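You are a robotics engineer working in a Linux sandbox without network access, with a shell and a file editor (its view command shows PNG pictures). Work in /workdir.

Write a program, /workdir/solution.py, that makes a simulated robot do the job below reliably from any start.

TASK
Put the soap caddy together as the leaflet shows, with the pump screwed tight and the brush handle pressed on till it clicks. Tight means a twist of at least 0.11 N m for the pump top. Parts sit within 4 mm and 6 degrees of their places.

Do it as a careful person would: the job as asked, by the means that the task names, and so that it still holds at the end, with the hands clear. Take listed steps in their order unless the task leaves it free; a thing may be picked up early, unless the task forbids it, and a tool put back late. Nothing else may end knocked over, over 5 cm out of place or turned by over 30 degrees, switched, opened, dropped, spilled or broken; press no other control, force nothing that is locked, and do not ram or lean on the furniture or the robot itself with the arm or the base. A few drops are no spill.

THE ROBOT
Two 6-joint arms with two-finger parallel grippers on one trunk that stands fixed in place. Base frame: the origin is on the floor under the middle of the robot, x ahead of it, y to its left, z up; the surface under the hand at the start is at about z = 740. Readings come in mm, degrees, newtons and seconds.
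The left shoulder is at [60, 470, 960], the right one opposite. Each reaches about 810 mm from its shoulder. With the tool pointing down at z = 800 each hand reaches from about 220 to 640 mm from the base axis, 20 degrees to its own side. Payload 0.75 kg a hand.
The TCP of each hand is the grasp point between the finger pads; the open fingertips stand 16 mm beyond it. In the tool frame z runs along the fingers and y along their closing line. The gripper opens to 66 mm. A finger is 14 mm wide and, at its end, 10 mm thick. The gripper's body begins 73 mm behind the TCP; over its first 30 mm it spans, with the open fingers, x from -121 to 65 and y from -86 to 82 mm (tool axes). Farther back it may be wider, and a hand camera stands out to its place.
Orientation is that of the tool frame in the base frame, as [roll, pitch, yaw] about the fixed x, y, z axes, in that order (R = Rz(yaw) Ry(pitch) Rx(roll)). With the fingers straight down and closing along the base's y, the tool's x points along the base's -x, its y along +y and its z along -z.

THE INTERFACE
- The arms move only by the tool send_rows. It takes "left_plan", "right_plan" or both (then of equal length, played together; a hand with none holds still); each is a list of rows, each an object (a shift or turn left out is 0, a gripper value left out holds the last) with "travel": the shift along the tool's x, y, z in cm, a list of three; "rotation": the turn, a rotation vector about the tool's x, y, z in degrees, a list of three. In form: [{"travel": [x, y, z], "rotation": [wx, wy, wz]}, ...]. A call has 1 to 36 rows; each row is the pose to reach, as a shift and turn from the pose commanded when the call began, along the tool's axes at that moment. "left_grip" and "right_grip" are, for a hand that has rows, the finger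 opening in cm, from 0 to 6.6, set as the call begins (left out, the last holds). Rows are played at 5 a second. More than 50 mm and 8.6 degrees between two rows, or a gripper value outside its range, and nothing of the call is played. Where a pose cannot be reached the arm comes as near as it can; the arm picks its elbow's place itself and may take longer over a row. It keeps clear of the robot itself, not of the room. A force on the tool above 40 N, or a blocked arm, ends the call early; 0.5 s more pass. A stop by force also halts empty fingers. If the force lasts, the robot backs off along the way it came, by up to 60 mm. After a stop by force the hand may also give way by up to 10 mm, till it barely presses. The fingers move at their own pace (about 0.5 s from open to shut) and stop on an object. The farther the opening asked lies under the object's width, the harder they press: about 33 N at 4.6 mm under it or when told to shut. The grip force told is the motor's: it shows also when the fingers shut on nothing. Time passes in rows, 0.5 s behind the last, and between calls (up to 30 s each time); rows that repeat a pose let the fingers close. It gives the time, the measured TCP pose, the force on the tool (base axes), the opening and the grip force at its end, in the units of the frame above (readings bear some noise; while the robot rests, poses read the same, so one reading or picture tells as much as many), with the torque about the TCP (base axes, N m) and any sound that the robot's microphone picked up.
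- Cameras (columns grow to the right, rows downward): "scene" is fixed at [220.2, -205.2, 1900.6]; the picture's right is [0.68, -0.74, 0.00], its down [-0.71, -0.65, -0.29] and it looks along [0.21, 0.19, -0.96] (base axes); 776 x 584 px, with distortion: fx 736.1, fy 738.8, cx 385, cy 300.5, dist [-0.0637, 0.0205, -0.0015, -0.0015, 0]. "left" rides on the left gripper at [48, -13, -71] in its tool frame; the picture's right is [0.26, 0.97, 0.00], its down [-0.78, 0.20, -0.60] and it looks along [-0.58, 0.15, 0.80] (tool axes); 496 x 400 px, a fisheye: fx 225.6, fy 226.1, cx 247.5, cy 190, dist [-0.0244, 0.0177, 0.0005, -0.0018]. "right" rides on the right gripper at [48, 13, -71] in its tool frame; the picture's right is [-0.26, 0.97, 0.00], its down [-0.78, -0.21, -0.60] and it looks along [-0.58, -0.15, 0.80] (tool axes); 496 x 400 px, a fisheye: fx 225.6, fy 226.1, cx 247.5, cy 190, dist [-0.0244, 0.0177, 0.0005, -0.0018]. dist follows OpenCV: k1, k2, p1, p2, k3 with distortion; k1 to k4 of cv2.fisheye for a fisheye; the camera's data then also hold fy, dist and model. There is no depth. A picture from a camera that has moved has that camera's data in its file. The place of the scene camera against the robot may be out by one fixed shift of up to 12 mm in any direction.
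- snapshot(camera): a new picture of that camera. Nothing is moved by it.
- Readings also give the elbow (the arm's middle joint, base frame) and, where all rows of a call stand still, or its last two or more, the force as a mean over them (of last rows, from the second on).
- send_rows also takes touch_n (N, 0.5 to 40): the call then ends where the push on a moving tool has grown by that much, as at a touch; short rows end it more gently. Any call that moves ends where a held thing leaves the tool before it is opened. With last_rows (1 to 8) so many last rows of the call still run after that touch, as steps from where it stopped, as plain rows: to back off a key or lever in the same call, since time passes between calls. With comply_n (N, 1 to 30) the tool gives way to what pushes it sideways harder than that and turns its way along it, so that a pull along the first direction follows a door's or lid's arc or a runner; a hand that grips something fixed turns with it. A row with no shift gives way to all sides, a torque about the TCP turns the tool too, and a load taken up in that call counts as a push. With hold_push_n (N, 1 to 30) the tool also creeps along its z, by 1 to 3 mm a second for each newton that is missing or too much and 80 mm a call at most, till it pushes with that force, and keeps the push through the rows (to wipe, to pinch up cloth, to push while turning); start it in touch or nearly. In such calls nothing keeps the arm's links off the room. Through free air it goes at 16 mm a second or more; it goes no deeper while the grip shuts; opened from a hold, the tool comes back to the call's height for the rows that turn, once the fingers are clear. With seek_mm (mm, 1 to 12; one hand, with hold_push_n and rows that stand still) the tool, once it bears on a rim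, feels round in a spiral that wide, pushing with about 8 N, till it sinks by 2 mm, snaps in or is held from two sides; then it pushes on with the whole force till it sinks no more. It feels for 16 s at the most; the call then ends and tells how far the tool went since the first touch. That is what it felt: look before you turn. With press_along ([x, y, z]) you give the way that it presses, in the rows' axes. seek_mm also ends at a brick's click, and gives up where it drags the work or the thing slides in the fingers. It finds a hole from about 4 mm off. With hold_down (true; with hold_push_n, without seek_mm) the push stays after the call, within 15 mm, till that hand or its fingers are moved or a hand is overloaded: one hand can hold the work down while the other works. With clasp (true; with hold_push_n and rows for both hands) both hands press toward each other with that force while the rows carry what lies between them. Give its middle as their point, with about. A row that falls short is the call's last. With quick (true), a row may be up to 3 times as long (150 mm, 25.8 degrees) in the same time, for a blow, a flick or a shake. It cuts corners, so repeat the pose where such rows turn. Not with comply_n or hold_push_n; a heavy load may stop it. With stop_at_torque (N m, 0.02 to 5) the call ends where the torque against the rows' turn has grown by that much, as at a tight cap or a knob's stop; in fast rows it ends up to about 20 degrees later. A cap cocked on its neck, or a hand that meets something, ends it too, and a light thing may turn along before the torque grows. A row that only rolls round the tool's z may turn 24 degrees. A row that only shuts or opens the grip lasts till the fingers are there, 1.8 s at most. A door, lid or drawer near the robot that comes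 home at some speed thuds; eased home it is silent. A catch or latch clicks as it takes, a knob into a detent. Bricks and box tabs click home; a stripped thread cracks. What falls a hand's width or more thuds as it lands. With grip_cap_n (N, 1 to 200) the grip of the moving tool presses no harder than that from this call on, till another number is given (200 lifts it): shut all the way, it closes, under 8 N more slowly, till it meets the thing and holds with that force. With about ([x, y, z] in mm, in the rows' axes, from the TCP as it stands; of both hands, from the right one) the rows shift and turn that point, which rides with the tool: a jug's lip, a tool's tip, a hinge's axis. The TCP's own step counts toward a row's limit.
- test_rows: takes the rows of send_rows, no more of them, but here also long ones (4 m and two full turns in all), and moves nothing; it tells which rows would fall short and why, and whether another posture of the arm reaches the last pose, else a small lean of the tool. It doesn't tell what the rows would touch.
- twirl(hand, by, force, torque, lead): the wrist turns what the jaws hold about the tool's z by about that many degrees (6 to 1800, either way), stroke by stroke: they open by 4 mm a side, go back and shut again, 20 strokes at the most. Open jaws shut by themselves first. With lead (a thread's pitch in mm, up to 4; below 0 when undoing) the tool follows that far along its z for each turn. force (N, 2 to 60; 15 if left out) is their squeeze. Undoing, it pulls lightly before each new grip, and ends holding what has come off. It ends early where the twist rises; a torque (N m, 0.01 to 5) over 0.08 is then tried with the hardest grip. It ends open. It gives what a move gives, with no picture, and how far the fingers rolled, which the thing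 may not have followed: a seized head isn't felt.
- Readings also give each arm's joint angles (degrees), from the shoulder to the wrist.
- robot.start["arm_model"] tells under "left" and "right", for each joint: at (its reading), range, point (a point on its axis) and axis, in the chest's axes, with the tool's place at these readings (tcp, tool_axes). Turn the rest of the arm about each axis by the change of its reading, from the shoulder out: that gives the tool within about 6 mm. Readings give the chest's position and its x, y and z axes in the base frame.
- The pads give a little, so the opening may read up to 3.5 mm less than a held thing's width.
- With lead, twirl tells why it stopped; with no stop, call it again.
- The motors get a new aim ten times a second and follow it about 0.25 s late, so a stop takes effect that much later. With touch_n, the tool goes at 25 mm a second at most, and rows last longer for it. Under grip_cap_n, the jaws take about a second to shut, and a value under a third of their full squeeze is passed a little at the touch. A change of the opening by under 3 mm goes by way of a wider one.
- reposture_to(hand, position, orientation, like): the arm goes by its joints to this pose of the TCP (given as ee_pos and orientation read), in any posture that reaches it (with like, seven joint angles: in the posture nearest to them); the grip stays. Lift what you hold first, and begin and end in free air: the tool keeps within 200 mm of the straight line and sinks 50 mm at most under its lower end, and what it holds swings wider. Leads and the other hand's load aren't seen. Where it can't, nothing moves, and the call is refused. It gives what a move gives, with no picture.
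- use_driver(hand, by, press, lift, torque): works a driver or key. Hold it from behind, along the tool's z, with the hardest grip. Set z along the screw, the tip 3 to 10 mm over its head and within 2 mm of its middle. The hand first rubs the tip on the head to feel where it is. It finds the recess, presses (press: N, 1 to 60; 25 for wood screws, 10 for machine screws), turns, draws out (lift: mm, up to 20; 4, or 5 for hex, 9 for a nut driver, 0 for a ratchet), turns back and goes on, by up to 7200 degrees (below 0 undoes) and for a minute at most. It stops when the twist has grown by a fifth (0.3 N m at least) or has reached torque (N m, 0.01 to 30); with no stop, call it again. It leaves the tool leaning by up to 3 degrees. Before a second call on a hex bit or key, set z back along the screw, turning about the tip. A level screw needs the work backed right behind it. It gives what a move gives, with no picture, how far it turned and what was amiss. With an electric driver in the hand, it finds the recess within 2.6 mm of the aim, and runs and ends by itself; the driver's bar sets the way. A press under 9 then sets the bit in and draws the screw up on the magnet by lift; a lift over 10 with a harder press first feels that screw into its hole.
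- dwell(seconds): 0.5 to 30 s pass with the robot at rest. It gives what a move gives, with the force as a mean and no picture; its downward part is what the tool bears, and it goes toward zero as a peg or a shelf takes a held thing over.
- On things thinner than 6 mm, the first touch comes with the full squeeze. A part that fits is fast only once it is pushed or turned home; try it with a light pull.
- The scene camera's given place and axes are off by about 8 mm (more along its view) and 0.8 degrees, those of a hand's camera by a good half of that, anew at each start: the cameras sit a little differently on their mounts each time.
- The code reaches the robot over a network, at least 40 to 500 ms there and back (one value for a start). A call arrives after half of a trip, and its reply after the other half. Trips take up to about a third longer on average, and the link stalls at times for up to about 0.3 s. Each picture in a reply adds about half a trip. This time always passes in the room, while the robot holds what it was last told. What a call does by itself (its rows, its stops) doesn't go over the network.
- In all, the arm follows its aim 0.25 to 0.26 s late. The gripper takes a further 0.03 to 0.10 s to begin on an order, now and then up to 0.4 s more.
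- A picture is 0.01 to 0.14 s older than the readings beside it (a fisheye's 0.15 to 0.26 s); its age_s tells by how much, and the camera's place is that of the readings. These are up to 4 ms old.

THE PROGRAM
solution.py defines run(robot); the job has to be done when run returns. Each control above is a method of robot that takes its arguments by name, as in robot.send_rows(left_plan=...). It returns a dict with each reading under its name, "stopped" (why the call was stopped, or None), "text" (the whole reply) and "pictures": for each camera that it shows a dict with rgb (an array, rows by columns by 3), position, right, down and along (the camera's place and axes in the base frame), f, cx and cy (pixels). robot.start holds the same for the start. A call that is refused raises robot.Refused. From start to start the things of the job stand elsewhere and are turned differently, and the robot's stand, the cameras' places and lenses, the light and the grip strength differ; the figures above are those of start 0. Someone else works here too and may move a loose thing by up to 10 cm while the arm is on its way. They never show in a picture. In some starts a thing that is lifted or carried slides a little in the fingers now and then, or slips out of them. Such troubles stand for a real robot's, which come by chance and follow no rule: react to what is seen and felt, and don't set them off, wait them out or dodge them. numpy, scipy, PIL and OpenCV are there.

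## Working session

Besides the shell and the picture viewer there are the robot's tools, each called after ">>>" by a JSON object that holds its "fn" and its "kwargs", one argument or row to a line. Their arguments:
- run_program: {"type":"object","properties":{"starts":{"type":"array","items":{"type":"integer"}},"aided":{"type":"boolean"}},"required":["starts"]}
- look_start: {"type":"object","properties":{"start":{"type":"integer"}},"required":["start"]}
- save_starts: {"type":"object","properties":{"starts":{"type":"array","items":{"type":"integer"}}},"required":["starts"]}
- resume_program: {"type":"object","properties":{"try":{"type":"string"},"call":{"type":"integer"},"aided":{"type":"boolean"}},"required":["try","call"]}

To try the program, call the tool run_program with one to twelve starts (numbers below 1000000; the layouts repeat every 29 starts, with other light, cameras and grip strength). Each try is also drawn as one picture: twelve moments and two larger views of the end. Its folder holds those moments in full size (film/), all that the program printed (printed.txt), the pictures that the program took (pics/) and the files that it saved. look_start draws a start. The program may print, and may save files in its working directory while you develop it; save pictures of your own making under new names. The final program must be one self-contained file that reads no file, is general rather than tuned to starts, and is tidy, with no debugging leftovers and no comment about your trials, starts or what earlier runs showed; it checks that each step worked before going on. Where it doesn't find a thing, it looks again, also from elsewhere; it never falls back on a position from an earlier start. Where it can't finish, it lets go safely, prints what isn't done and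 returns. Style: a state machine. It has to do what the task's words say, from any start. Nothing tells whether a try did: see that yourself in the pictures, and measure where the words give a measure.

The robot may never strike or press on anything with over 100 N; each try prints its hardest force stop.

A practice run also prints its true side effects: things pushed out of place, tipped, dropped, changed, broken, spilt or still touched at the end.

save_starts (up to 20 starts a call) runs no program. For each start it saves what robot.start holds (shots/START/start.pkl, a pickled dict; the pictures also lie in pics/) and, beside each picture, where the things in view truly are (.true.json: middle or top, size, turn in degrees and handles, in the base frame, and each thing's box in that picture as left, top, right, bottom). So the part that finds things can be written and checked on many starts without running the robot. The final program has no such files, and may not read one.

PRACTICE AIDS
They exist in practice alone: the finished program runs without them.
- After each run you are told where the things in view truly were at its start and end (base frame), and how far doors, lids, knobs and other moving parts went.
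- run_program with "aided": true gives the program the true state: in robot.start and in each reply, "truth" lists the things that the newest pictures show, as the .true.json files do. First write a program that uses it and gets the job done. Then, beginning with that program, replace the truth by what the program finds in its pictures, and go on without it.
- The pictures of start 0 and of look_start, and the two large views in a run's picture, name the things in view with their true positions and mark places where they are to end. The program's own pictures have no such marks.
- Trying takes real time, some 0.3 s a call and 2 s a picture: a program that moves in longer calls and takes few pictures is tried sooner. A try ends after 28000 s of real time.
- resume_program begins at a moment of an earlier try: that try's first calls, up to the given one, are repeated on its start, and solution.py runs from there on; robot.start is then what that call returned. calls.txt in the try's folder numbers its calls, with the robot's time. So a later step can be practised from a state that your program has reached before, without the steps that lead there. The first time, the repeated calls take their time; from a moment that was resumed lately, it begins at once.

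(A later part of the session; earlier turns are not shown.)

```bash
cd /workdir; sed -n 1,320p src/h_job.py
```

```text
from g_arm import *
# ---------------------------------------------------------------- the job

TABLE_SPOTS = [np.array([x, y]) for x in (330, 510, 690) for y in (-340, -170, 0, 170, 340)]
LEAFLET_SPOTS = [np.array([x, y]) for x in (700, 820) for y in (-160, -40, 80, 200)]
OVERVIEWS = ((400, 190, 960, -35, 0), (420, 90, 930, 25, -20), (400, 170, 920, -90, 15))  # x, y, z, yaw, lean
COLLAR_GRIP, OVER_NOZZLE, PITCH, PUMP_HOME = 76.0, 47.0, 3.0, 41.0
SCREW_PUSH, TIGHT_READING, DRAG_PUSH = 21.0, 0.15, 8.0
STEP, MOST_LAG = 14.0, 7.0
MOST_TROUBLES, MOST_LEGS, MOST_STROKES = 30, 12, 20


class Stuck(Exception):
    """No way is left to go on with the job."""


class Job:
    """The state machine. Each state is a method that gives the next state, or None at the end.

    survey, calibrate: find the parts and the errors of the arms
    choose:            take up the next step of the leaflet once the last one is seen to be done
    approach, grip, lift, carry, watch, insert, press, release, check: move one part
    drag, put_back:    slide a flat part into reach; set a badly held part down again
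    wind, stroke, face: screw the pump tight and turn its nozzle to the front
    centre:            set the finished brush in the middle of its cell
    recover, seek:     get the hands free after trouble and find what was lost
    inspect, finish:   look the caddy over, clear the hands and tell what isn't done
    """

    def __init__(self, robot):
        self.rig = Rig(robot)
        self.world, self.planner = self.rig.world, self.rig.planner
        self.todo, self.unfastened = list(PLACES), {"pump", "handle"}
        self.failed, self.legs = [], dict.fromkeys(SHAPES, 0)
        self.name = self.leg = self.origin = self.first_sight = None
        self.troubles = self.clicks = self.nudges = self.strokes = self.tight_strokes = self.inspections = 0

    def run(self, state):
        while state:
            try:
                state = state()
            except Stuck as reason:
                print(f"Giving up: {reason}")
                state = self.finish
            except Exception as trouble:
                print(f"In {state.__name__}: {trouble}"[:160])
                print("  " + __import__("traceback").format_exc()) if not isinstance(trouble, Trouble) else None  # DEV
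                self.troubles += 1
                state = self.recover if self.troubles < MOST_TROUBLES else None if state == self.finish else self.finish

    # -- helpers

    @property
    def hand(self):
        return self.leg.hand

    def grip_pose(self):
        """Where the tool is to grip the part."""
        return self.world.where(self.name) @ self.leg.grip.tool

    def held_grip(self):
        """The grip as it has turned out."""
        return self.leg.grip._replace(tool=inv(self.world.where(self.name)) @ self.world.where(self.hand))

    def goal(self):
        """Where the part is to end; a round one may stay turned as it is."""
        goal = self.planner.goal(self.leg.place)
        if self.leg.place.turns == ROUND:
            return goal @ pose(R=rot_z(heading(goal[:3, :3].T @ self.world.where(self.name)[:3, 0])))
        return goal

    def over(self, goal, height):
        """The tool's pose that holds the part so high over a goal."""
        return shifted(goal, height * UP) @ self.held_grip().tool

    def height(self):
        """How high the part is over its goal."""
        return between(self.goal(), self.world.where(self.name))[2]

    def has_slid(self):
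        return norm(between(self.leg.grip.tool, self.held_grip().tool)) > 7

    def clicked(self):
        """Whether the part is the handle, and has been heard to snap onto the head."""
        if self.name == "handle" and self.leg.place.holder and self.rig.clicks > self.clicks:
            self.unfastened.discard("handle")
        return self.name == "handle" and "handle" not in self.unfastened

    def join_brush(self):
        """Enters the brush as one piece that stands upright where its handle is."""
        handle, floor = self.world.where("handle"), self.planner.goal(PLACES["head"])[2, 3]
        head = pose([*handle[:2, 3], floor], rot_z(heading(handle[:3, 0])))
        self.world.put("head", head, "frame", [1.5, 1.5, 0.3, 0.3, 0.3, 1])
        self.world.put("handle", head @ PLACES["handle"].seat, "head", [0.2, 0.2, 0.3, 0.3, 0.3, 1])

    def look_at_load(self, hand):
        """Looks how a part hangs in the fingers. A pump that rises from the thread brings the bottle along."""
        world, views = self.world, self.rig.views(hand)
        if world.held(hand) == "pump" and norm(self.planner.miss("pump")[:2]) < 40:
            poses = [world.where("pump") @ pose(turns * PITCH * UP) @ inv(PLACES["pump"].seat) for turns in (0, 2.5)]
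            if world.adopt(views, "bottle", poses, hand, [2, 1.5, 3, 2, 2, 2], FAIR_FIT):
                world.put("pump", world.where("pump"), "bottle", [1, 1, 1, 1, 1, 5])
        self.rig.observe(views, world.held(hand))

    def sense(self, *names):
        """Looks at the part, and at what takes it if that is named."""
        return self.rig.look((self.hand, other(self.hand))[:2 if self.leg.place.holder else 1], *filter(None, names), self.name)

    def jolt(self):
        """Allows for what takes the part having shifted in its own guides."""
        holder = self.leg.place.holder
        if holder in PLACES and holder in self.world.base:
            self.world.loosen(holder, np.array([1, 1, 0.1, 0.3, 0.3, 0.3]) * PLACES[holder].play / 4)

    def lower(self, top, bottom):
        """Lowers the part step by step, and stops if it lags behind."""
        for height in np.linspace(top, bottom, 1 + int(np.ceil((top - bottom) / STEP)))[1:]:
            self.rig.line(self.hand, self.over(self.goal(), height), 4, touching=True)
            print("  lowered", round(height, 1), self.planner.miss(self.name))  # DEV
            if self.height() > max(height + MOST_LAG, 4):
                raise Trouble(f"the {self.name} catches")

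    def take_stock(self):
        """Lists the steps that aren't done, as far as is known."""
        seated = [name for name in PLACES if self.world.root(name) not in HANDS and name in self.world.known() and self.planner.seated(name)]
        for name in seated:
            if self.world.holder[name] != PLACES[name].holder:
                self.planner.settle(name)
        self.todo = [name for name in PLACES if name not in seated or name in self.unfastened]

    def review(self, scene):
        """Follows the things on the table that the scene camera doesn't see in their places any more."""
        world = self.world
        for name in world.known():
            if world.holder[name] is None and name != "leaflet" and world.shows(scene, name):
                share = world.fit(scene, name)[0]
                print("   review", name, round(share, 2)) if share < 0.7 else None  # DEV
                if share < GOOD_FIT and world.find(scene, name, [apply(world.where(name), SHAPES[name].middle)[:2]], 130, 0.8):
                    print(f"The {name} has moved.")

    def overviews(self):
        """Takes pictures of the table with each hand's camera from a few sides, one at a time."""
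        for hand, side in zip(HANDS, (1, -1)):
            for x, y, z, yaw, lean in OVERVIEWS:
                self.rig.park(other(hand))
                self.rig.travel(hand, inverse(hand, pose((x, side * y, z), rot_z(side * yaw) @ rot_y(lean) @ DOWN)))
                yield from self.rig.views(hand)
        self.rig.park(*HANDS)

    def look_closely(self, name, M, scene, shun, least):
        """Searches for a part around a pose with the hands' cameras. Gives whether that share of its edges was found."""
        views = self.rig.look_around(name, M, shun)
        self.rig.observe(views)
        return self.world.search_around([scene] + views, name, M, least)

    def fallen_home(self, name):
        """The place of a part that was lost over it, in a list that is empty otherwise."""
        if name not in PLACES or name not in self.world.base or PLACES[name].holder not in self.world.known():
            return []
        goal = self.planner.goal(PLACES[name])
        return [goal] if norm(between(goal, self.world.where(name))[:2]) < 60 else []

    def plan(self):
        """The next leg for the part, or for one that lies on it."""
        world, planner, name = self.world, self.planner, self.name
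        toll = 3 + 2 * self.legs[name]
        if world.holder[name] in HANDS:
            moves = Moves(planner, name, self.failed)
            return (moves.best(toll) if name == self.todo[0] else moves.detour()) or moves.aside()
        above = [(SHAPES[name], shifted(world.where(name), 10 * UP))]
        for n in self.todo[1:]:
            if world.holder[n] is None and world.where(n)[2, 3] > world.where(name)[2, 3] + 4 \
                    and clearance(above, [(SHAPES[n], world.where(n))], 3) < 3:
                self.name = n
                return Moves(planner, n, self.failed).detour()
        leg = Moves(planner, name, self.failed).best(toll)
        if name == PARTITIONS[0] and all(world.holder[n] == "stand" for n in PARTITIONS):
            world.swap(*PARTITIONS)
            swapped = Moves(planner, name, self.failed).best(toll)
            if swapped and (not leg or swapped.cost < leg.cost):
                return swapped
            world.swap(*PARTITIONS)
        return leg

    # -- states: finding the parts

    def survey(self):
        rig, world = self.rig, self.world
        for hand in HANDS:
            rig.play(hand, eased([world.joints(hand), self.planner.home[hand]], hand, 30), **{f"{hand}_grip": WIDE / 10})
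        scene, = rig.views("scene")
        world.find(scene, "leaflet", LEAFLET_SPOTS, 75, 0.8)
        for name in RESTS:
            if name not in ("leaflet", *PARTITIONS) and not world.find(scene, name, TABLE_SPOTS, 95, 0.72):
                world.lost.append(name)
        self.first_sight = scene, world.parts()
        corners = np.vstack([self.planner.area * 0.2 + 0.8 * self.planner.area.mean(0)]
                            + [apply(M, shape.corners)[:, :2] for shape, M in world.parts(["leaflet"])])
        self.planner.area = np.array([corners.min(0), corners.max(0)])
        return self.calibrate

    def calibrate(self):
        """Shows each hand's camera the table, which tells how its arm's readings are off."""
        mounted = dict.fromkeys(HANDS, False)
        for view in self.overviews():
            mounted[view.camera] = mounted[view.camera] or self.world.find_fingers(view)
            self.rig.observe([view])
        return self.choose

    def seek(self):
        """Searches for a lost part with the scene camera, then with the hands' cameras, and looks closely at the likeliest spots."""
        rig, world = self.rig, self.world
        self.name = name = world.lost[0]
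        rig.park(*HANDS)
        scene, = views = rig.views("scene")
        self.review(scene)
        last, shun = [], []

        def confirmed(guesses, least=SURE_FIT):
            return any(self.look_closely(name, M, scene, shun, least) for M in distinct(name, guesses, 5))

        if name in world.base:
            scene.discount(*self.first_sight)
            last = [world.where(name)]
        first = world.sighted(scene, name, TABLE_SPOTS) + self.fallen_home(name)
        if confirmed(first + (world.hunt(views, name, *WORKSPACE, 5)[:2] + last if last else [])):
            return self.choose
        for view in self.overviews():
            rig.observe([view])
            views.append(view)
            if confirmed(world.sighted(view, name, TABLE_SPOTS)):
                return self.choose
        if confirmed(world.hunt(views, name, *WORKSPACE, 5)[:2] + first + last, GOOD_FIT):
            return self.choose
        raise Stuck(f"the {name} isn't to be found")

    # -- states: moving a part

    def choose(self):
        world, planner = self.world, self.planner
        if world.lost:
            return self.seek
        self.take_stock()
        if not self.todo:
            return self.inspect
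        held = world.held("left") or world.held("right")
        self.name, self.leg = held or self.todo[0], None
        if self.name == "pump" and not held and planner.seated("pump"):
            return self.wind
        if self.name == "frame" and world.riders("frame"):
            raise Stuck("the frame has shifted with parts in it")
        if not held:
            self.review(*self.rig.views("scene"))
        for planner.bench_berth in BENCH_BERTHS:
            self.leg = self.plan()
            if self.leg:
                break
        self.legs[self.name] += 1
        if not self.leg or self.legs[self.name] > MOST_LEGS:
            raise Stuck(f"no way is left to move the {self.name}")
        return self.carry if held else self.approach

    def approach(self):
        """Brings the hand before the part, looking at it from above, from the standoff and from close by."""
        rig, world, name, hand, grip = self.rig, self.world, self.name, self.hand, self.leg.grip
        planned = world.where(name)
        world.loosen(name, [1.5, 1.5, 0.3, 0.3, 0.3, 1])
        rig.park(other(hand))
        for distance, height in ((STANDOFF, 60), (STANDOFF, 0), (sunk(name, grip) + 8, 0)):
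            M = backed(self.grip_pose(), distance)
            q = inverse(hand, M)
            if height:
                q = None if q is None or world.holder[name] in HANDS else self.planner.raised(hand, q, height)
                if q is None or clearance(arm_things(hand, q, WIDE)[:3], self.planner.obstacles(), 10) < 10:
                    continue
                rig.travel(hand, q, WIDE)
            elif distance == STANDOFF:
                rig.travel(hand, q, grip.opening)
            else:
                rig.line(hand, M)
            rig.look([hand], name)
            if unlike(name, planned, world.where(name)) > 15:
                print(f"The {name} has moved.")
                return self.choose
        return self.grip

    def grip(self):
        """Closes the fingers on the part; a hand that held it out lets go."""
        rig, world, name, hand, grip = self.rig, self.world, self.name, self.hand, self.leg.grip
        M, holder = self.grip_pose(), world.holder[name]
        rig.arrive(hand, backed(M, sunk(name, grip) + 4), FINGERTIP, M[:3, 2], 1.0)
        over_table = apply(M, finger_shape(grip.opening).corners)[:, 2].min() - TABLE
        rig.line(hand, shifted(M, -(over_table + 1.5) * UP) if over_table < 3 else M, 6, touching=True)
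        if grip.width == 0:
            return self.drag
        width = rig.fingers(hand, 0)
        print("  width", width, "of", grip.width, between(M, world.where(hand)))  # DEV
        if not max(EMPTY, grip.width - 5) < width < grip.width + 3:
            raise Trouble(f"the fingers missed the {name}")
        off = apply(inv(M), apply(world.where(hand), FINGERTIP))[1] * M[:3, 1]
        self.origin, self.clicks = shifted(world.where(name), off), rig.clicks
        world.put(name, self.origin, hand, [1.5, 0.7, 1.5, 1.5, 2, 1.5])
        rig.friction[hand].drift(0.15)
        if holder in HANDS:
            rig.withdraw(holder, world.opening[holder] + 13)
            self.origin = None
        elif holder == "stand":
            world.loosen(holder, [2, 2, 0.3, 0.3, 0.3, 2])
        return self.centre if self.clicked() else self.lift

    def drag(self):
        """Slides the part over the table under the fingertips."""
        rig, world, name, hand = self.rig, self.world, self.name, self.hand
        start, end = world.where(hand), self.over(self.leg.place.seat, 0)
        rig.press(hand, shifted(start, -UP), DRAG_PUSH, FINGERTIP)
        rig.line(hand, end, 6, touching=True, pushes=DRAG_PUSH)
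        world.put(name, self.leg.place.seat, None, [15, 15, 0.2, 0.2, 0.2, 8])
        rig.withdraw(hand, self.leg.grip.opening)
        return self.check
```

```bash
cd /workdir; sed -n 321,630p src/h_job.py
```

```text
    def lift(self):
        """Lifts the part clear and looks how it hangs in the fingers."""
        rig, world, name, hand = self.rig, self.world, self.name, self.hand
        if self.origin is not None:
            rig.line(hand, shifted(world.where(hand), self.planner.rise(name) * UP), 8)
        self.look_at_load(hand)
        if world.held(hand) != name:
            return self.choose
        grip = self.held_grip()
        print("  slid", between(inv(self.leg.grip.tool), inv(grip.tool)), "sunk", sunk(name, grip), sunk(name, self.leg.grip))  # DEV
        if self.origin is not None and sunk(name, grip) < min(8, sunk(name, self.leg.grip) - 4):
            print(f"The {name} has slid to the fingertips.")
            return self.put_back
        return self.choose if self.has_slid() else self.carry

    def put_back(self):
        self.rig.line(self.hand, self.over(self.origin, 0), 6, touching=True)
        self.leg = self.leg._replace(place=Place(None, self.origin))
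        return self.release

    def carry(self):
        rig, place, hand = self.rig, self.leg.place, self.hand
        q = inverse(hand, self.over(self.planner.goal(place), 0 if self.leg.then else place.entry + HOVER))
        rig.travel(hand, q if q is None or self.leg.then else self.planner.raised(hand, q, 25))
        self.world.loosen(self.name, [2, 0.3, 3, 1.5, 2, 0.5])
        if self.leg.then:
            rig.look([hand], self.name)
            self.leg = self.leg.then
            return self.approach
        return self.watch if place.holder else self.insert

    def watch(self):
        """The free hand takes a place from which it sees the part go in."""
        world, place, hand, watcher = self.world, self.leg.place, self.hand, other(self.hand)
        goal = self.planner.goal(place)
        poses = [self.over(goal, h) for h in (*place.gates, 0, place.entry + HOVER)] + [backed(self.over(goal, 0), STANDOFF)]
        postures = [q for q in (inverse(hand, M) for M in poses) if q is not None] + [world.joints(hand)]
        keep_off = [thing for q in postures for thing in arm_things(hand, q, self.leg.grip.opening)[:3]]
        keep_off.append((SHAPES[self.name], world.where(self.name)))
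        subjects = [(SHAPES[self.name], shifted(goal, (place.gates[-1] + 4) * UP)), (SHAPES[place.holder], world.where(place.holder))]
        shun = []
        for _ in range(3):
            q = self.planner.viewpoint(watcher, subjects, goal[:3, 3] + place.entry * UP, keep_off, shun)
            if q is None or self.planner.route(watcher, q, WIDE):
                break
            shun.append(q)
        self.rig.travel(watcher, self.planner.home[watcher] if q is None or len(shun) == 3 else q, WIDE)
        return self.insert

    def insert(self):
        """Lines the part up over each of its guides in turn and lowers it through them."""
        rig, name, hand, place = self.rig, self.name, self.hand, self.leg.place
        self.sense(place.holder)
        if self.has_slid():
            return self.choose
        rig.travel(hand, inverse(hand, self.over(self.planner.goal(place), place.entry + HOVER - 4)))
        for gate, below in zip(place.gates, (*(g + 5 for g in place.gates[1:]), 0)):
            foot = apply(inv(self.held_grip().tool), (place.entry - gate) * UP)
            rig.arrive(hand, self.over(self.goal(), gate + 5), foot, -UP, 1.5, 1)
            if name not in self.sense():
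                raise Trouble(f"the {name} isn't to be seen")
            if self.has_slid():
                raise Trouble(f"the {name} has slid in the fingers")
            print("  hover", self.planner.miss(name), np.sqrt(np.diag(self.world.doubt(name, (0, 0, 0), place.holder))))  # DEV
            rig.arrive(hand, self.over(self.goal(), gate + 3), foot, -UP, 0.6, 4)
            print("  settled", self.planner.miss(name))  # DEV
            self.lower(gate, max(gate - STEP, -4))
            if gate - STEP > below:
                self.lower(gate - STEP, below)
        if not place.gates:
            rig.line(hand, self.over(self.goal(), 0), 6, touching=True)
        return self.press

    def press(self):
        """Presses the part home; the handle has to click."""
        rig, world, name, hand, place = self.rig, self.world, self.name, self.hand, self.leg.place
        for push in (place.push, place.push + 7):
            if not self.clicked():
                rig.press(hand, shifted(world.where(hand), -UP), push, inv(self.held_grip().tool)[:3, 3])
            if place.holder is None or self.clicked():
                return self.release
            world.loosen(name, [0.5, 0.3, 0.5, 0.5, 1, 0.5])
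            self.jolt()
            rig.look((hand, other(hand)))
            print("  pressed", self.planner.miss(name), rig.reading[hand + "_wrist_force"], rig.clicks)  # DEV
            if name != "handle" and self.planner.seated(name):
                return self.release
        raise Trouble(f"the {name} doesn't go home")

    def release(self):
        world, name = self.world, self.name
        self.rig.relax(self.hand)
        world.put(name, world.where(name), self.leg.place.holder, [1, 1, 0.7, 1, 1, 1])
        if self.clicked():
            self.join_brush()
        elif name == "grid" and self.planner.seated(name):
            self.planner.settle(name)
        self.rig.withdraw(self.hand, self.leg.grip.opening)
        return self.check

    def check(self):
        """Looks how the part has come to rest. The brush is gripped again if it stands off the middle of its cell."""
        self.jolt()
        self.sense()
        print("  placed", self.name, self.planner.miss(self.name))  # DEV
        if self.clicked():
            self.join_brush()
            print("  brush", self.planner.off_centre("head"))  # DEV
            return self.grip if 1.5 + 0.4 * self.nudges < norm(self.planner.off_centre("head")) < 8 else self.choose
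        if self.planner.seated(self.name):
            self.planner.settle(self.name)
        if self.name == "pump":
            self.tight_strokes = 0
        return self.choose

    def centre(self):
        """Lifts the brush a little and sets it down in the middle of its cell."""
        rig, world, hand = self.rig, self.world, self.hand
        self.nudges += 1
        world.put("head", world.where("handle") @ inv(PLACES["handle"].seat), "frame", [1] * 6)
        end = shifted(world.where(hand), self.planner.off_centre("head"))
        rig.arrive(hand, shifted(end, 2.5 * UP), FINGERTIP, -UP, 0.5)
        rig.line(hand, end, 3, touching=True)
        return self.release

    # -- states: screwing the pump on

    def over_collar(self, hand, height, roll):
        """The posture with the tool so high over where it grips the pump's collar, and the wrist at that roll.

        The tool leans if that spares the arm: freely high up, and down there only if it has to.
        """
        tips = apply(self.world.where("pump"), (COLLAR_GRIP + height) * UP - FINGERTIP)
        axis = unit(np.cross(tips - SHOULDER[hand], UP))
        postures = {lean: inverse(hand, pose(tips, from_vector(lean * axis) @ DOWN) @ pose(-FINGERTIP)) for lean in np.arange(5 + height / 6)}
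        q = postures[min(postures, key=lambda lean: (strain(postures[lean]) + lean * (0.2 if height else 2), -lean))]
        return None if q is None else np.r_[q[:5], roll]

    def first_roll(self):
        """The roll that has the nozzle between the fingers, with the wrist wound back."""
        tool = forward(self.hand, self.over_collar(self.hand, 0, 0))
        return np.clip(heading(tool[:3, :3].T @ self.world.where("pump")[:3, 1]) % 180 - 180, -155, -25)

    def askew(self):
        """The turn, in the way that tightens, and the shift that would set the bottle and its pump right."""
        turn = (heading(self.world.where("pump")[:3, 0]) - heading(self.world.where("dish")[:3, 0]) + 20) % 360 - 20
        return turn, self.planner.off_centre("bottle")

    def along_pump(self, heights, roll, pace, **options):
        """Takes the tool through those heights over the collar."""
        way = [self.over_collar(self.hand, height, roll) for height in heights]
        if any(q is None for q in way):
            raise Trouble(f"the {self.hand} arm doesn't reach the pump")
        self.rig.play(self.hand, eased([self.world.joints(self.hand)] + way, self.hand, pace), **options)
        M = forward(self.hand, way[-1])
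        if abs(self.world.where(self.hand)[2, 3] - M[2, 3]) > 9:
            raise Trouble(f"the {self.hand} hand catches on the pump")
        return M

    def take_collar(self):
        rig, hand = self.rig, self.hand
        M = self.along_pump((OVER_NOZZLE, OVER_NOZZLE / 2, 0), self.first_roll(), 34, **{f"{hand}_grip": self.leg.grip.opening / 10})
        rig.arrive(hand, M, np.zeros(3), -UP, 2.0)
        if abs(rig.fingers(hand, 0) - self.leg.grip.width) > 4:
            raise Trouble("the fingers missed the pump's collar")

    def leave_collar(self, turned, sunk):
        rig, world, hand = self.rig, self.world, self.hand
        pump = inv(world.where("bottle")) @ world.where("pump")
        on_thread = pose((pump[2, 3] - sunk) * UP, rot_z(heading(pump[:3, 0]) - turned))
        world.put("pump", world.where("bottle") @ on_thread, "bottle", [0.3, 0.3, 1.5, 0.5, 0.5, 6])
        world.loosen("bottle", [1.3, 1.3, 0.1, 0.1, 0.1, 0.1])
        rig.relax(hand)
        rig.fingers(hand, self.leg.grip.opening)
        self.along_pump((OVER_NOZZLE / 2, OVER_NOZZLE), world.joints(hand)[5], 12)
        rig.look([hand], "pump")

    def wind(self):
        """Brings the nearer hand over the pump."""
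        hand = min(HANDS, key=lambda hand: norm(SHOULDER[hand] - self.world.where("pump")[:3, 3]))
        if self.over_collar(hand, 0, 0) is None:
            raise Stuck("no hand gets over the pump")
        self.leg = Leg(0, hand, Grip(I4, 29.0, 48.0, 0), PLACES["pump"])
        self.rig.park(other(hand))
        self.rig.travel(hand, self.over_collar(hand, OVER_NOZZLE, self.first_roll()), WIDE)
        self.rig.look([hand], "pump")
        return self.stroke if self.tight_strokes < 2 else self.face

    def stroke(self):
        """Half a turn of the pump. The hand bears down, so that the bottle stands still till the thread is tight."""
        rig, world, hand = self.rig, self.world, self.hand
        self.strokes += 1
        if self.strokes > MOST_STROKES:
            raise Stuck("the pump doesn't get tight")
        self.take_collar()
        start, twists = world.joints(hand), []
        down = (rig.posture(hand, shifted(world.where(hand), -PITCH / 2 * UP)) - start) * [1, 1, 1, 1, 1, 0]
        for rows in np.array_split(np.linspace(0, 1, 24), 3):
            rig.play(hand, start + rows[:, None] * (down + [0, 0, 0, 0, 0, 180]), True, SCREW_PUSH * np.minimum(0.4 + 10 * rows, 1), np.zeros(3))
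            twists.append(rig.reading[f"{hand}_moment"][2])
        stiff = np.mean(twists[1:]) > TIGHT_READING
        self.leave_collar(180, 0 if stiff else PITCH / 2)
        height = between(world.where("bottle"), world.where("pump"))[2]
        print("  twists", twists, rig.reading[hand + "_wrist_force"], between(world.where("bottle"), world.where("pump")))  # DEV
        if height < PUMP_HOME:
            self.tight_strokes += 1 if stiff else 0.4
        return self.stroke if self.tight_strokes < 2 else self.face

    def face(self):
        """Turns the bottle by its pump till the nozzle points to the front, and sets it in the middle of its cell."""
        rig, world, hand = self.rig, self.world, self.hand
        for tries in range(6):
            turn, off = self.askew()
            print("  face", turn, off)  # DEV
            if abs(turn) < 3 and norm(off) < 1.4 + 0.4 * tries:
                break
            self.take_collar()
            turn = min(turn, 160 - world.joints(hand)[5])
            end = rig.posture(hand, shifted(world.where(hand), off))
            rig.play(hand, eased([world.joints(hand), end + [0, 0, 0, 0, 0, turn]], hand, 34), True)
            world.put("bottle", shifted(world.where("bottle"), off), "frame", [1, 1, 0.3, 0.3, 0.3, 1])
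            self.leave_collar(turn, 0)
        self.unfastened.discard("pump")
        return self.choose

    # -- states: trouble and the end

    def let_go(self, hand):
        """Sets down what a hand holds: on a free spot if there is a way to one, else where it is."""
        rig, world, name = self.rig, self.world, self.world.held(hand)
        leg = Moves(self.planner, name, []).aside()
        try:
            if leg:
                rig.travel(hand, inverse(hand, shifted(leg.place.seat, RISE * UP) @ leg.grip.tool))
            drop = next((d for d in range(250) if clearance([(SHAPES[name], shifted(world.where(name), -d * UP))], self.planner.obstacles(), 1) < 1), 0)
            rig.line(hand, shifted(world.where(hand), -(drop + 1) * UP), 6, touching=True)
        finally:
            world.lose(name)
            rig.withdraw(hand, world.opening[hand] + 13)

    def recover(self):
        """Gets the hands clear of whatever they met; a part that has left the fingers is lost."""
        rig, world = self.rig, self.world
        rig.take(rig.robot.dwell(seconds=1))
        if self.leg:
            self.failed.append(self.leg)
            self.jolt()
        for hand in HANDS:
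            name = world.held(hand)
            if name and not rig.gripping(hand):
                world.lose(name)
                rig.withdraw(hand, self.leg.grip.opening if self.leg else WIDE, 40)
            elif name in world.lost:
                self.let_go(hand)
            elif name and self.leg and self.clicked():
                return self.release
            elif name == "pump" and self.leg and self.leg.place.holder and self.planner.seated(name):
                return self.release
            elif name:
                self.rise_clear(hand, name)
            elif self.leg and hand == self.hand and not rig.parked(hand):
                rig.withdraw(hand, max(self.leg.grip.opening, world.opening[hand]), 40)
        return self.choose

    def rise_clear(self, hand, name):
        """Lifts a held part out of what it touches, and looks at it."""
        rig, world = self.rig, self.world
        if clearance([(SHAPES[name], world.where(name))], self.planner.obstacles(), 8) < 8:
            rig.line(hand, forward(hand, self.planner.raised(hand, world.joints(hand), self.planner.rise(name))), 6, touching=True)
        world.loosen(name, [2, 0.5, 2, 1.5, 3, 1.5])
        self.look_at_load(hand)

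    def inspect(self):
        """Looks the caddy over; what isn't in its place is done again."""
        rig, world = self.rig, self.world
        self.inspections += 1
        shown = [name for name in PLACES if name not in ("grid", "head")]
        for name in shown:
            world.loosen(name, [0.7, 0.7, 0.3, 0.5, 0.5, 0.5])
        rig.observe(rig.look_around("bottle", world.where("bottle"), []), *shown)
        turn, off = self.askew()
        if abs(turn) > 5 or norm(off) > 3.5:
            self.unfastened.add("pump")
        self.take_stock()
        print("  inspect", turn, off, {n: self.planner.miss(n) for n in PLACES})  # DEV
        return self.choose if self.todo and self.inspections < 3 else self.finish

    def finish(self):
        for hand in HANDS:
            try:
                if self.world.held(hand):
                    self.let_go(hand)
                self.rig.park(hand)
            except Trouble as trouble:
                print(f"In finish: {trouble}")
        print(f"Not done: {', '.join(self.todo)}." if self.todo else "The soap caddy is together.")


def run(robot):
    job = Job(robot)
    job.run(job.survey)
```

```bash
cd /workdir; cat dv.py; cat t16.py; cat devlib.py | head -80; ls runs/040_start173 runs/040_start173/ck | head -80; cat mk.sh; cat ed.py
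```

```text
import sys,pickle,json,time
sys.path.insert(0,'/workdir/src')
from b_shape import *
np.set_printoptions(precision=2,suppress=True,linewidth=200)
NAME={'bamboo grid':'grid','brush handle':'handle','brush head':'head','caddy frame':'frame','cloth rail':'rail','drip dish':'dish','parts stand':'stand','pump top':'pump','soap bottle':'bottle','bamboo partition':'partition'}
def campose(p): return pose(p['position'],Rotation.from_matrix(np.array([p['right'],p['down'],p['along']]).T).as_matrix())
def things(s):
    seen={}
    for c in ['scene','left','right']:
        for t in json.load(open(f'/workdir/shots/{s}/pics/000_{c}.true.json'))['things']:
            if t['name'] in NAME and 'size' in t: seen[(t['name'],tuple(t['centre']))]=t
    return list(seen.values())
def start(s): return pickle.load(open(f'/workdir/shots/{s}/start.pkl','rb'))
from h_job import *
def read_q(r,h):
    q=np.array(r[h+'_joint angles'])[[0,1,3,4,5,6]]*JOINT_SIGN[h]
    p=inverse(h,pose(r[h+'_ee_pos'],Rotation.from_euler('xyz',r[h+'_orientation'],degrees=True).as_matrix()),q)
    return p if p is not None and np.abs(p-q).max()<.5 else q
def feed(w,r):
    for h in HANDS: w.read(h,read_q(r,h),r[h+'_gripper_width'])
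def overlay(w,view,names,f=2,crop=None):
    im=cv2.resize(view.cam['rgb'][...,::-1],None,fx=f,fy=f,interpolation=cv2.INTER_CUBIC)
    for n in names:
        e=w.edges(view,n,w.x,3)
        if not e.count: continue
        ok=e.support(np.zeros(6),.6).max(-1)>.25
        for u,m,k in zip((e.uv+.5)*f-.5,e.normal,ok):
            t=np.array([m[1],-m[0]])*1.5; cv2.line(im,tuple(np.round((u-t)*16).astype(int)),tuple(np.round((u+t)*16).astype(int)),(255,255,0) if k else (255,0,255),1,cv2.LINE_AA,4)
    if crop is not None: im=im[int(crop[1]*f):int(crop[3]*f),int(crop[0]*f):int(crop[2]*f)]
    return im
def tile(ims,nc,out='v/a.png'):
    H=max(i.shape[0] for i in ims); W=max(i.shape[1] for i in ims)
    ims=[cv2.copyMakeBorder(i,0,H-i.shape[0],0,W-i.shape[1],cv2.BORDER_CONSTANT) for i in ims]
    while len(ims)%nc: ims.append(ims[0]*0)
    cv2.imwrite('/workdir/'+out,np.vstack([np.hstack(ims[i:i+nc]) for i in range(0,len(ims),nc)]))
def load(run): return pickle.load(open(f'/workdir/runs/{run}/log.pkl','rb'))
Plan=Leg
def rp(r,h): return pose(r[h+'_ee_pos'],Rotation.from_euler('xyz',r[h+'_orientation'],degrees=True).as_matrix())
SPOTS=[np.array([x,y]) for x in(330,510,690) for y in(-340,-170,0,170,340)]
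def truth_err(w,truth):
    o={}
    for t in truth or []:
        n=NAME.get(t['name'])
        if n=='partition' and 'size' in t:
            c=[m for m in('partition 1','partition 2') if m in w.base]
            if c: n=min(c,key=lambda m:norm(apply(w.where(m),SHAPES[m].middle)-t['centre']))
        if n in w.base and 'size' in t: o[n]=apply(w.where(n),SHAPES[n].middle)-t['centre']
    return o
import io
class _U(pickle.Unpickler):
    def persistent_load(s,n):
        if n.startswith('view:'): v=View.__new__(View); v.__dict__=_U(open(n[5:],'rb')).load(); return v
        return globals().get(n)
def undump(b):
    o=_U(io.BytesIO(b)).load()
    for w in (o,getattr(o[0],'world',None) if isinstance(o,tuple) else None):
        if isinstance(w,World): w.x=w.x
    return o
def ck(run,n):
    import glob
    f=sorted(glob.glob(f'/workdir/runs/{run}/ck/{n}*'))[-1]
    return undump(open(f,'rb').read())[0]
def picfile(run,L,n):
    import glob
    ns=[e['n'] for e in L if e['name']=='snapshot']; k=ns.index(n)-len(ns)
    return [f for f in sorted(glob.glob(f'/workdir/runs/{run}/pics/*.png')) if '/000_' not in f][k]
def viewof(run,L,n,when='after'):
    e=[e for e in L if e['n']==n][0]; c=e['k']['camera']; cam=dict(e['r']['pictures'][c]); cam['rgb']=cv2.imread(picfile(run,L,n))[...,::-1].copy()
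    w=undump(e[when]); return w,w.view(c,cam)
from dv import *
R='040_start173'; job=ck(R,'206_choose'); w=job.world; w.x=w.x; P=job.planner
print(P.area); M=w.where('pump'); print(M, apply(M,SHAPES['pump'].middle), apply(M,SHAPES['pump'].corners)[:,2].min())
L=load(R)['log']
print([t for e in L[-5:] for t in e['r'].get('truth',[]) if t['name']=='pump top'][-1])
P.bench_berth=25
m=Moves(P,'pump',[])
r=[(m.reach(l,m.source),l) for l in m.all]; ok=[l for c,l in r if c<np.inf]; print(len(ok))
for l in ok:
    N=M@l.grip.tool; q=inverse(l.hand,N); th=arm_things(l.hand,q,l.grip.opening)[:3]
    print(l.hand,l.grip.width,N[:3,2],N[:3,1],m.room(l,m.source),[round(clearance(th,[o],10),1) for o in m.obstacles if clearance(th,[o],10)<10], [i for i,o in enumerate(m.obstacles) if clearance(th,[o],10)<10])
print([n for n in w.known() if n!='pump'])
print([e['n'] for e in L if 'notes' in e and any('pump' in n for n in e['notes'])])

# ======== development harness
import pickle as _pickle, time as _time, os as _os, io as _io, json as _json, traceback as _tb
np.set_printoptions(precision=1,suppress=True,linewidth=200)
_NAME={'bamboo grid':'grid','brush handle':'handle','brush head':'head','caddy frame':'frame','cloth rail':'rail','drip dish':'dish','parts stand':'stand','pump top':'pump','soap bottle':'bottle','bamboo partition':'partition'}
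class _P(_pickle.Pickler):
    def persistent_id(s,o):
        if isinstance(o,type) and globals().get(o.__name__) is o and o.__name__!='Rotation': return o.__name__
        if isinstance(o,Recorder): return '_robot'
        if isinstance(o,View): return 'view:'+_keep(o)
class _U(_pickle.Unpickler):
    def persistent_load(s,n):
        if n.startswith('view:'): v=View.__new__(View); v.__dict__=_undump(open(n[5:],'rb').read()); return v
        return globals().get(n)
def _keep(v):
    if not hasattr(v,'file'): v.file=_os.path.abspath('first_view.pkl'); open(v.file,'wb').write(_dump(v.__dict__))
    return v.file
def _dump(o): f=_io.BytesIO(); _P(f).dump(o); return f.getvalue()
def _undump(b): return _U(_io.BytesIO(b)).load()
def _light(r):
    r=dict(r); r['pictures']={c:{k:v for k,v in p.items() if k!='rgb'} for c,p in r.get('pictures',{}).items()}; return r
class Recorder:
    def __init__(s,robot):
        s._r=robot; s.start=robot.start; s.Refused=robot.Refused; s.log=[]; s.n=0; s.truth={}; s.spent={}
    def __getattr__(s,name):
        f=getattr(s._r,name)
        def g(**k):
            s.n+=1
            t=_time.time()
            try: r=f(**k); s.spent[name]=s.spent.get(name,0)+_time.time()-t
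            except s.Refused as e:
                s.log.append(dict(n=s.n,name=name,k=k,r=None,err=str(e))); raise
            s.log.append(dict(n=s.n,name=name,k=k,r=_light(r)))
            if name=='snapshot': s.rgb=r['pictures'][k['camera']]['rgb']
            return r
        return g
def _hook(job):
    look=World.look; W=job.world
    def l(self,view,first=()):
        before=_dump(self); t=_time.time(); seen=look(self,view,first); e=next(e for e in _robot.log[::-1] if e['name']=='snapshot' and e['k']['camera']==view.camera)
        e.update(before=before,after=_dump(self),first=first,notes=self.notes)
        _say(f'   look {e["n"]} {view.camera} {_time.time()-t:.1f}s '+' '.join(n.replace('partition ','p') for n in self.notes)); return seen
    World.look=l
def _say(*a):
    with open('trace.txt','a') as f: __builtins_print(*a,file=f)
import builtins as _b
__builtins_print=_b.print
def print(*a):
    _say(*a)
    if not str(a[0]).startswith(' '): __builtins_print(*a)
def run(robot):
    global _robot
    _robot=Recorder(robot); cfg=_json.load(open('/workdir/dev.json')); t0=_time.time(); _os.makedirs('ck',exist_ok=True)
    if cfg.get('resume'):
        job,state,_robot.n=_undump(open(cfg['resume'],'rb').read()); state=cfg.get('state') or state; job.rig.take(robot.start); job.planner.home={h:job.planner.parking(h) for h in HANDS}; job.world.lost=cfg.get('lost',job.world.lost)
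    else: job,state=Job(_robot),cfg.get('state','survey')
    job.todo=cfg.get('todo',job.todo)
    if cfg.get('skip'): job.todo=[n for n in job.todo if n not in cfg['skip']]
    _hook(job)
    def wrap(name):
        f=getattr(Job,name)
        def g(self):
            self.rig.reading=_light(self.rig.reading); self.planner.note=self.world.last=None
            open(f'ck/{_robot.n:03d}_{name}.pkl','wb').write(_dump((self,name,_robot.n)))
            _say(f'{_robot.n} {name} {self.name} t={self.rig.reading["time_s"]:.0f} real={_time.time()-t0:.0f}'+(f' {self.leg.hand} cost {self.leg.cost:.1f} z {self.leg.grip.tool[:3,2]} at {self.leg.grip.tool[:3,3]} w {self.leg.grip.width} to {self.leg.place.holder} {bool(self.leg.then)}' if name=='approach' else ''))
            if [name,self.todo[0] if self.todo else None]==cfg.get('until'): return None
            return f(self)
        g.__name__=name; setattr(Job,name,g)
    for n in STATES: wrap(n)
    try: job.run(globals()[state](job) if state.startswith('exp') else getattr(job,state))
    except Exception: __builtins_print(_tb.format_exc()[-300:]); _say(_tb.format_exc())
    finally: job.rig.reading=_light(job.rig.reading); job.planner.note=job.world.last=None; open(f'ck/{_robot.n:03d}_zend.pkl','wb').write(_dump((job,'choose',_robot.n))); _pickle.dump(dict(start=_light(robot.start),log=_robot.log),open('log.pkl','wb')); __builtins_print('calls',_robot.n,'real',round(_time.time()-t0),{k:round(v) for k,v in _robot.spent.items()},_time.strftime('%X'),'MB',__import__('resource').getrusage(0).ru_maxrss//1024,'cpu',round(_time.process_time()))
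STATES=[n for n,f in vars(Job).items() if callable(f) and f.__code__.co_argcount==1 and f.__code__.co_firstlineno>=Job.survey.__code__.co_firstlineno and n not in('first_roll','take_collar','askew')]
runs/040_start173:
calls.txt
ck
film
film.png
first_view.pkl
log.pkl
pics
printed.txt
solution.py
trace.txt

runs/040_start173/ck:
000_survey.pkl
003_calibrate.pkl
017_choose.pkl
018_approach.pkl
024_grip.pkl
029_lift.pkl
031_carry.pkl
033_watch.pkl
034_insert.pkl
045_press.pkl
048_release.pkl
052_check.pkl
054_choose.pkl
055_approach.pkl
062_grip.pkl
065_lift.pkl
067_carry.pkl
068_watch.pkl
069_insert.pkl
078_press.pkl
081_release.pkl
085_check.pkl
087_choose.pkl
088_approach.pkl
096_grip.pkl
101_lift.pkl
103_carry.pkl
104_watch.pkl
105_insert.pkl
120_press.pkl
123_release.pkl
127_check.pkl
129_choose.pkl
130_approach.pkl
137_grip.pkl
140_lift.pkl
142_carry.pkl
143_watch.pkl
144_insert.pkl
157_press.pkl
160_release.pkl
164_check.pkl
166_choose.pkl
167_approach.pkl
174_grip.pkl
177_lift.pkl
179_carry.pkl
180_watch.pkl
181_insert.pkl
197_press.pkl
200_release.pkl
204_check.pkl
206_choose.pkl
207_finish.pkl
209_zend.pkl
#!/bin/bash
# usage: mk.sh extra files...   builds solution.py from src
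cd /workdir; cat src/[a-z]_*.py | grep -v '^from [a-z]_[a-z]* import \*' > solution.py; for f in "$@"; do cat $f >> solution.py; done; python -m py_compile solution.py
def sub(f,a,b):
    f='/workdir/src/'+f+'.py' if '.' not in f else '/workdir/'+f; s=open(f).read(); assert s.count(a)==1,(f,s.count(a),a); open(f,'w').write(s.replace(a,b))
def block(f,start,end,new):
    f='/workdir/src/'+f+'.py'; s=open(f).read(); assert s.count(start)==1,(f,s.count(start),start); i=s.index(start); j=s.index(end,i+len(start)); open(f,'w').write(s[:i]+new+s[j:])
```

```bash
cd /workdir; grep -v -E '^    arrive|^   look' runs/040_start5156/trace.txt | cut -c1-180 | head -60; ls runs/040_start5156 runs/040_start5156/ck runs/040_start5156/pics | head -100
```

```text
0 survey None t=0 real=0
3 calibrate None t=9 real=196
17 choose None t=92 real=280
17 seek None t=92 real=280
   adopt pump [0.44, 0.31, 0.3, 0.34, 0.32, 0.33] False
   adopt pump [0.44, 0.0, 0.0, 0.31, 0.31, 0.0] False
   adopt pump [0.33, 0.0, 0.0, 0.0, 0.0, 0.0] False
   adopt pump [0.0, 0.0, 0.0, 0.0, 0.0, 0.0] False
   adopt pump [0.0, 0.0, 0.0, 0.0, 0.0, 0.0] False
Giving up: the pump isn't to be found
46 finish pump t=239 real=562
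Not done: grid, frame, partition 1, partition 2, bottle, pump, head, handle, rail.
runs/040_start5156:
calls.txt
ck
film
film.png
first_view.pkl
log.pkl
pics
printed.txt
solution.py
trace.txt

runs/040_start5156/ck:
000_survey.pkl
003_calibrate.pkl
017_choose.pkl
017_seek.pkl
046_finish.pkl
047_zend.pkl

runs/040_start5156/pics:
000_left.json
000_left.png
000_right.json
000_right.png
000_scene.json
000_scene.png
004_scene.json
004_scene.png
007_left.json
007_left.png
010_left.json
010_left.png
013_left.json
013_left.png
017_right.json
017_right.png
020_right.json
020_right.png
023_right.json
023_right.png
026_scene.json
026_scene.png
029_left.json
029_left.png
034_left.json
034_left.png
035_right.json
035_right.png
039_left.json
039_left.png
042_left.json
042_left.png
046_right.json
046_right.png
049_right.json
049_right.png
051_right.json
051_right.png
054_right.json
054_right.png
057_left.json
057_left.png
063_right.json
063_right.png
065_right.json
065_right.png
```

```bash
cd /workdir; python - <<'E'
import cv2,numpy as np,glob
R='runs/040_start5156/pics/'
fs=sorted(glob.glob(R+'*.png'))
s=cv2.imread(R+'004_scene.png')
ims=[cv2.imread(R+f) for f in ('007_left.png','010_left.png','013_left.png','017_right.png','020_right.png','023_right.png')]
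top=np.vstack([np.hstack(ims[:3]),np.hstack(ims[3:])])
cv2.imwrite('v/a.png',top); cv2.imwrite('v/b.png',cv2.resize(s,None,fx=1.7,fy=1.7,interpolation=cv2.INTER_CUBIC))
E
```

```text
(no output)
```

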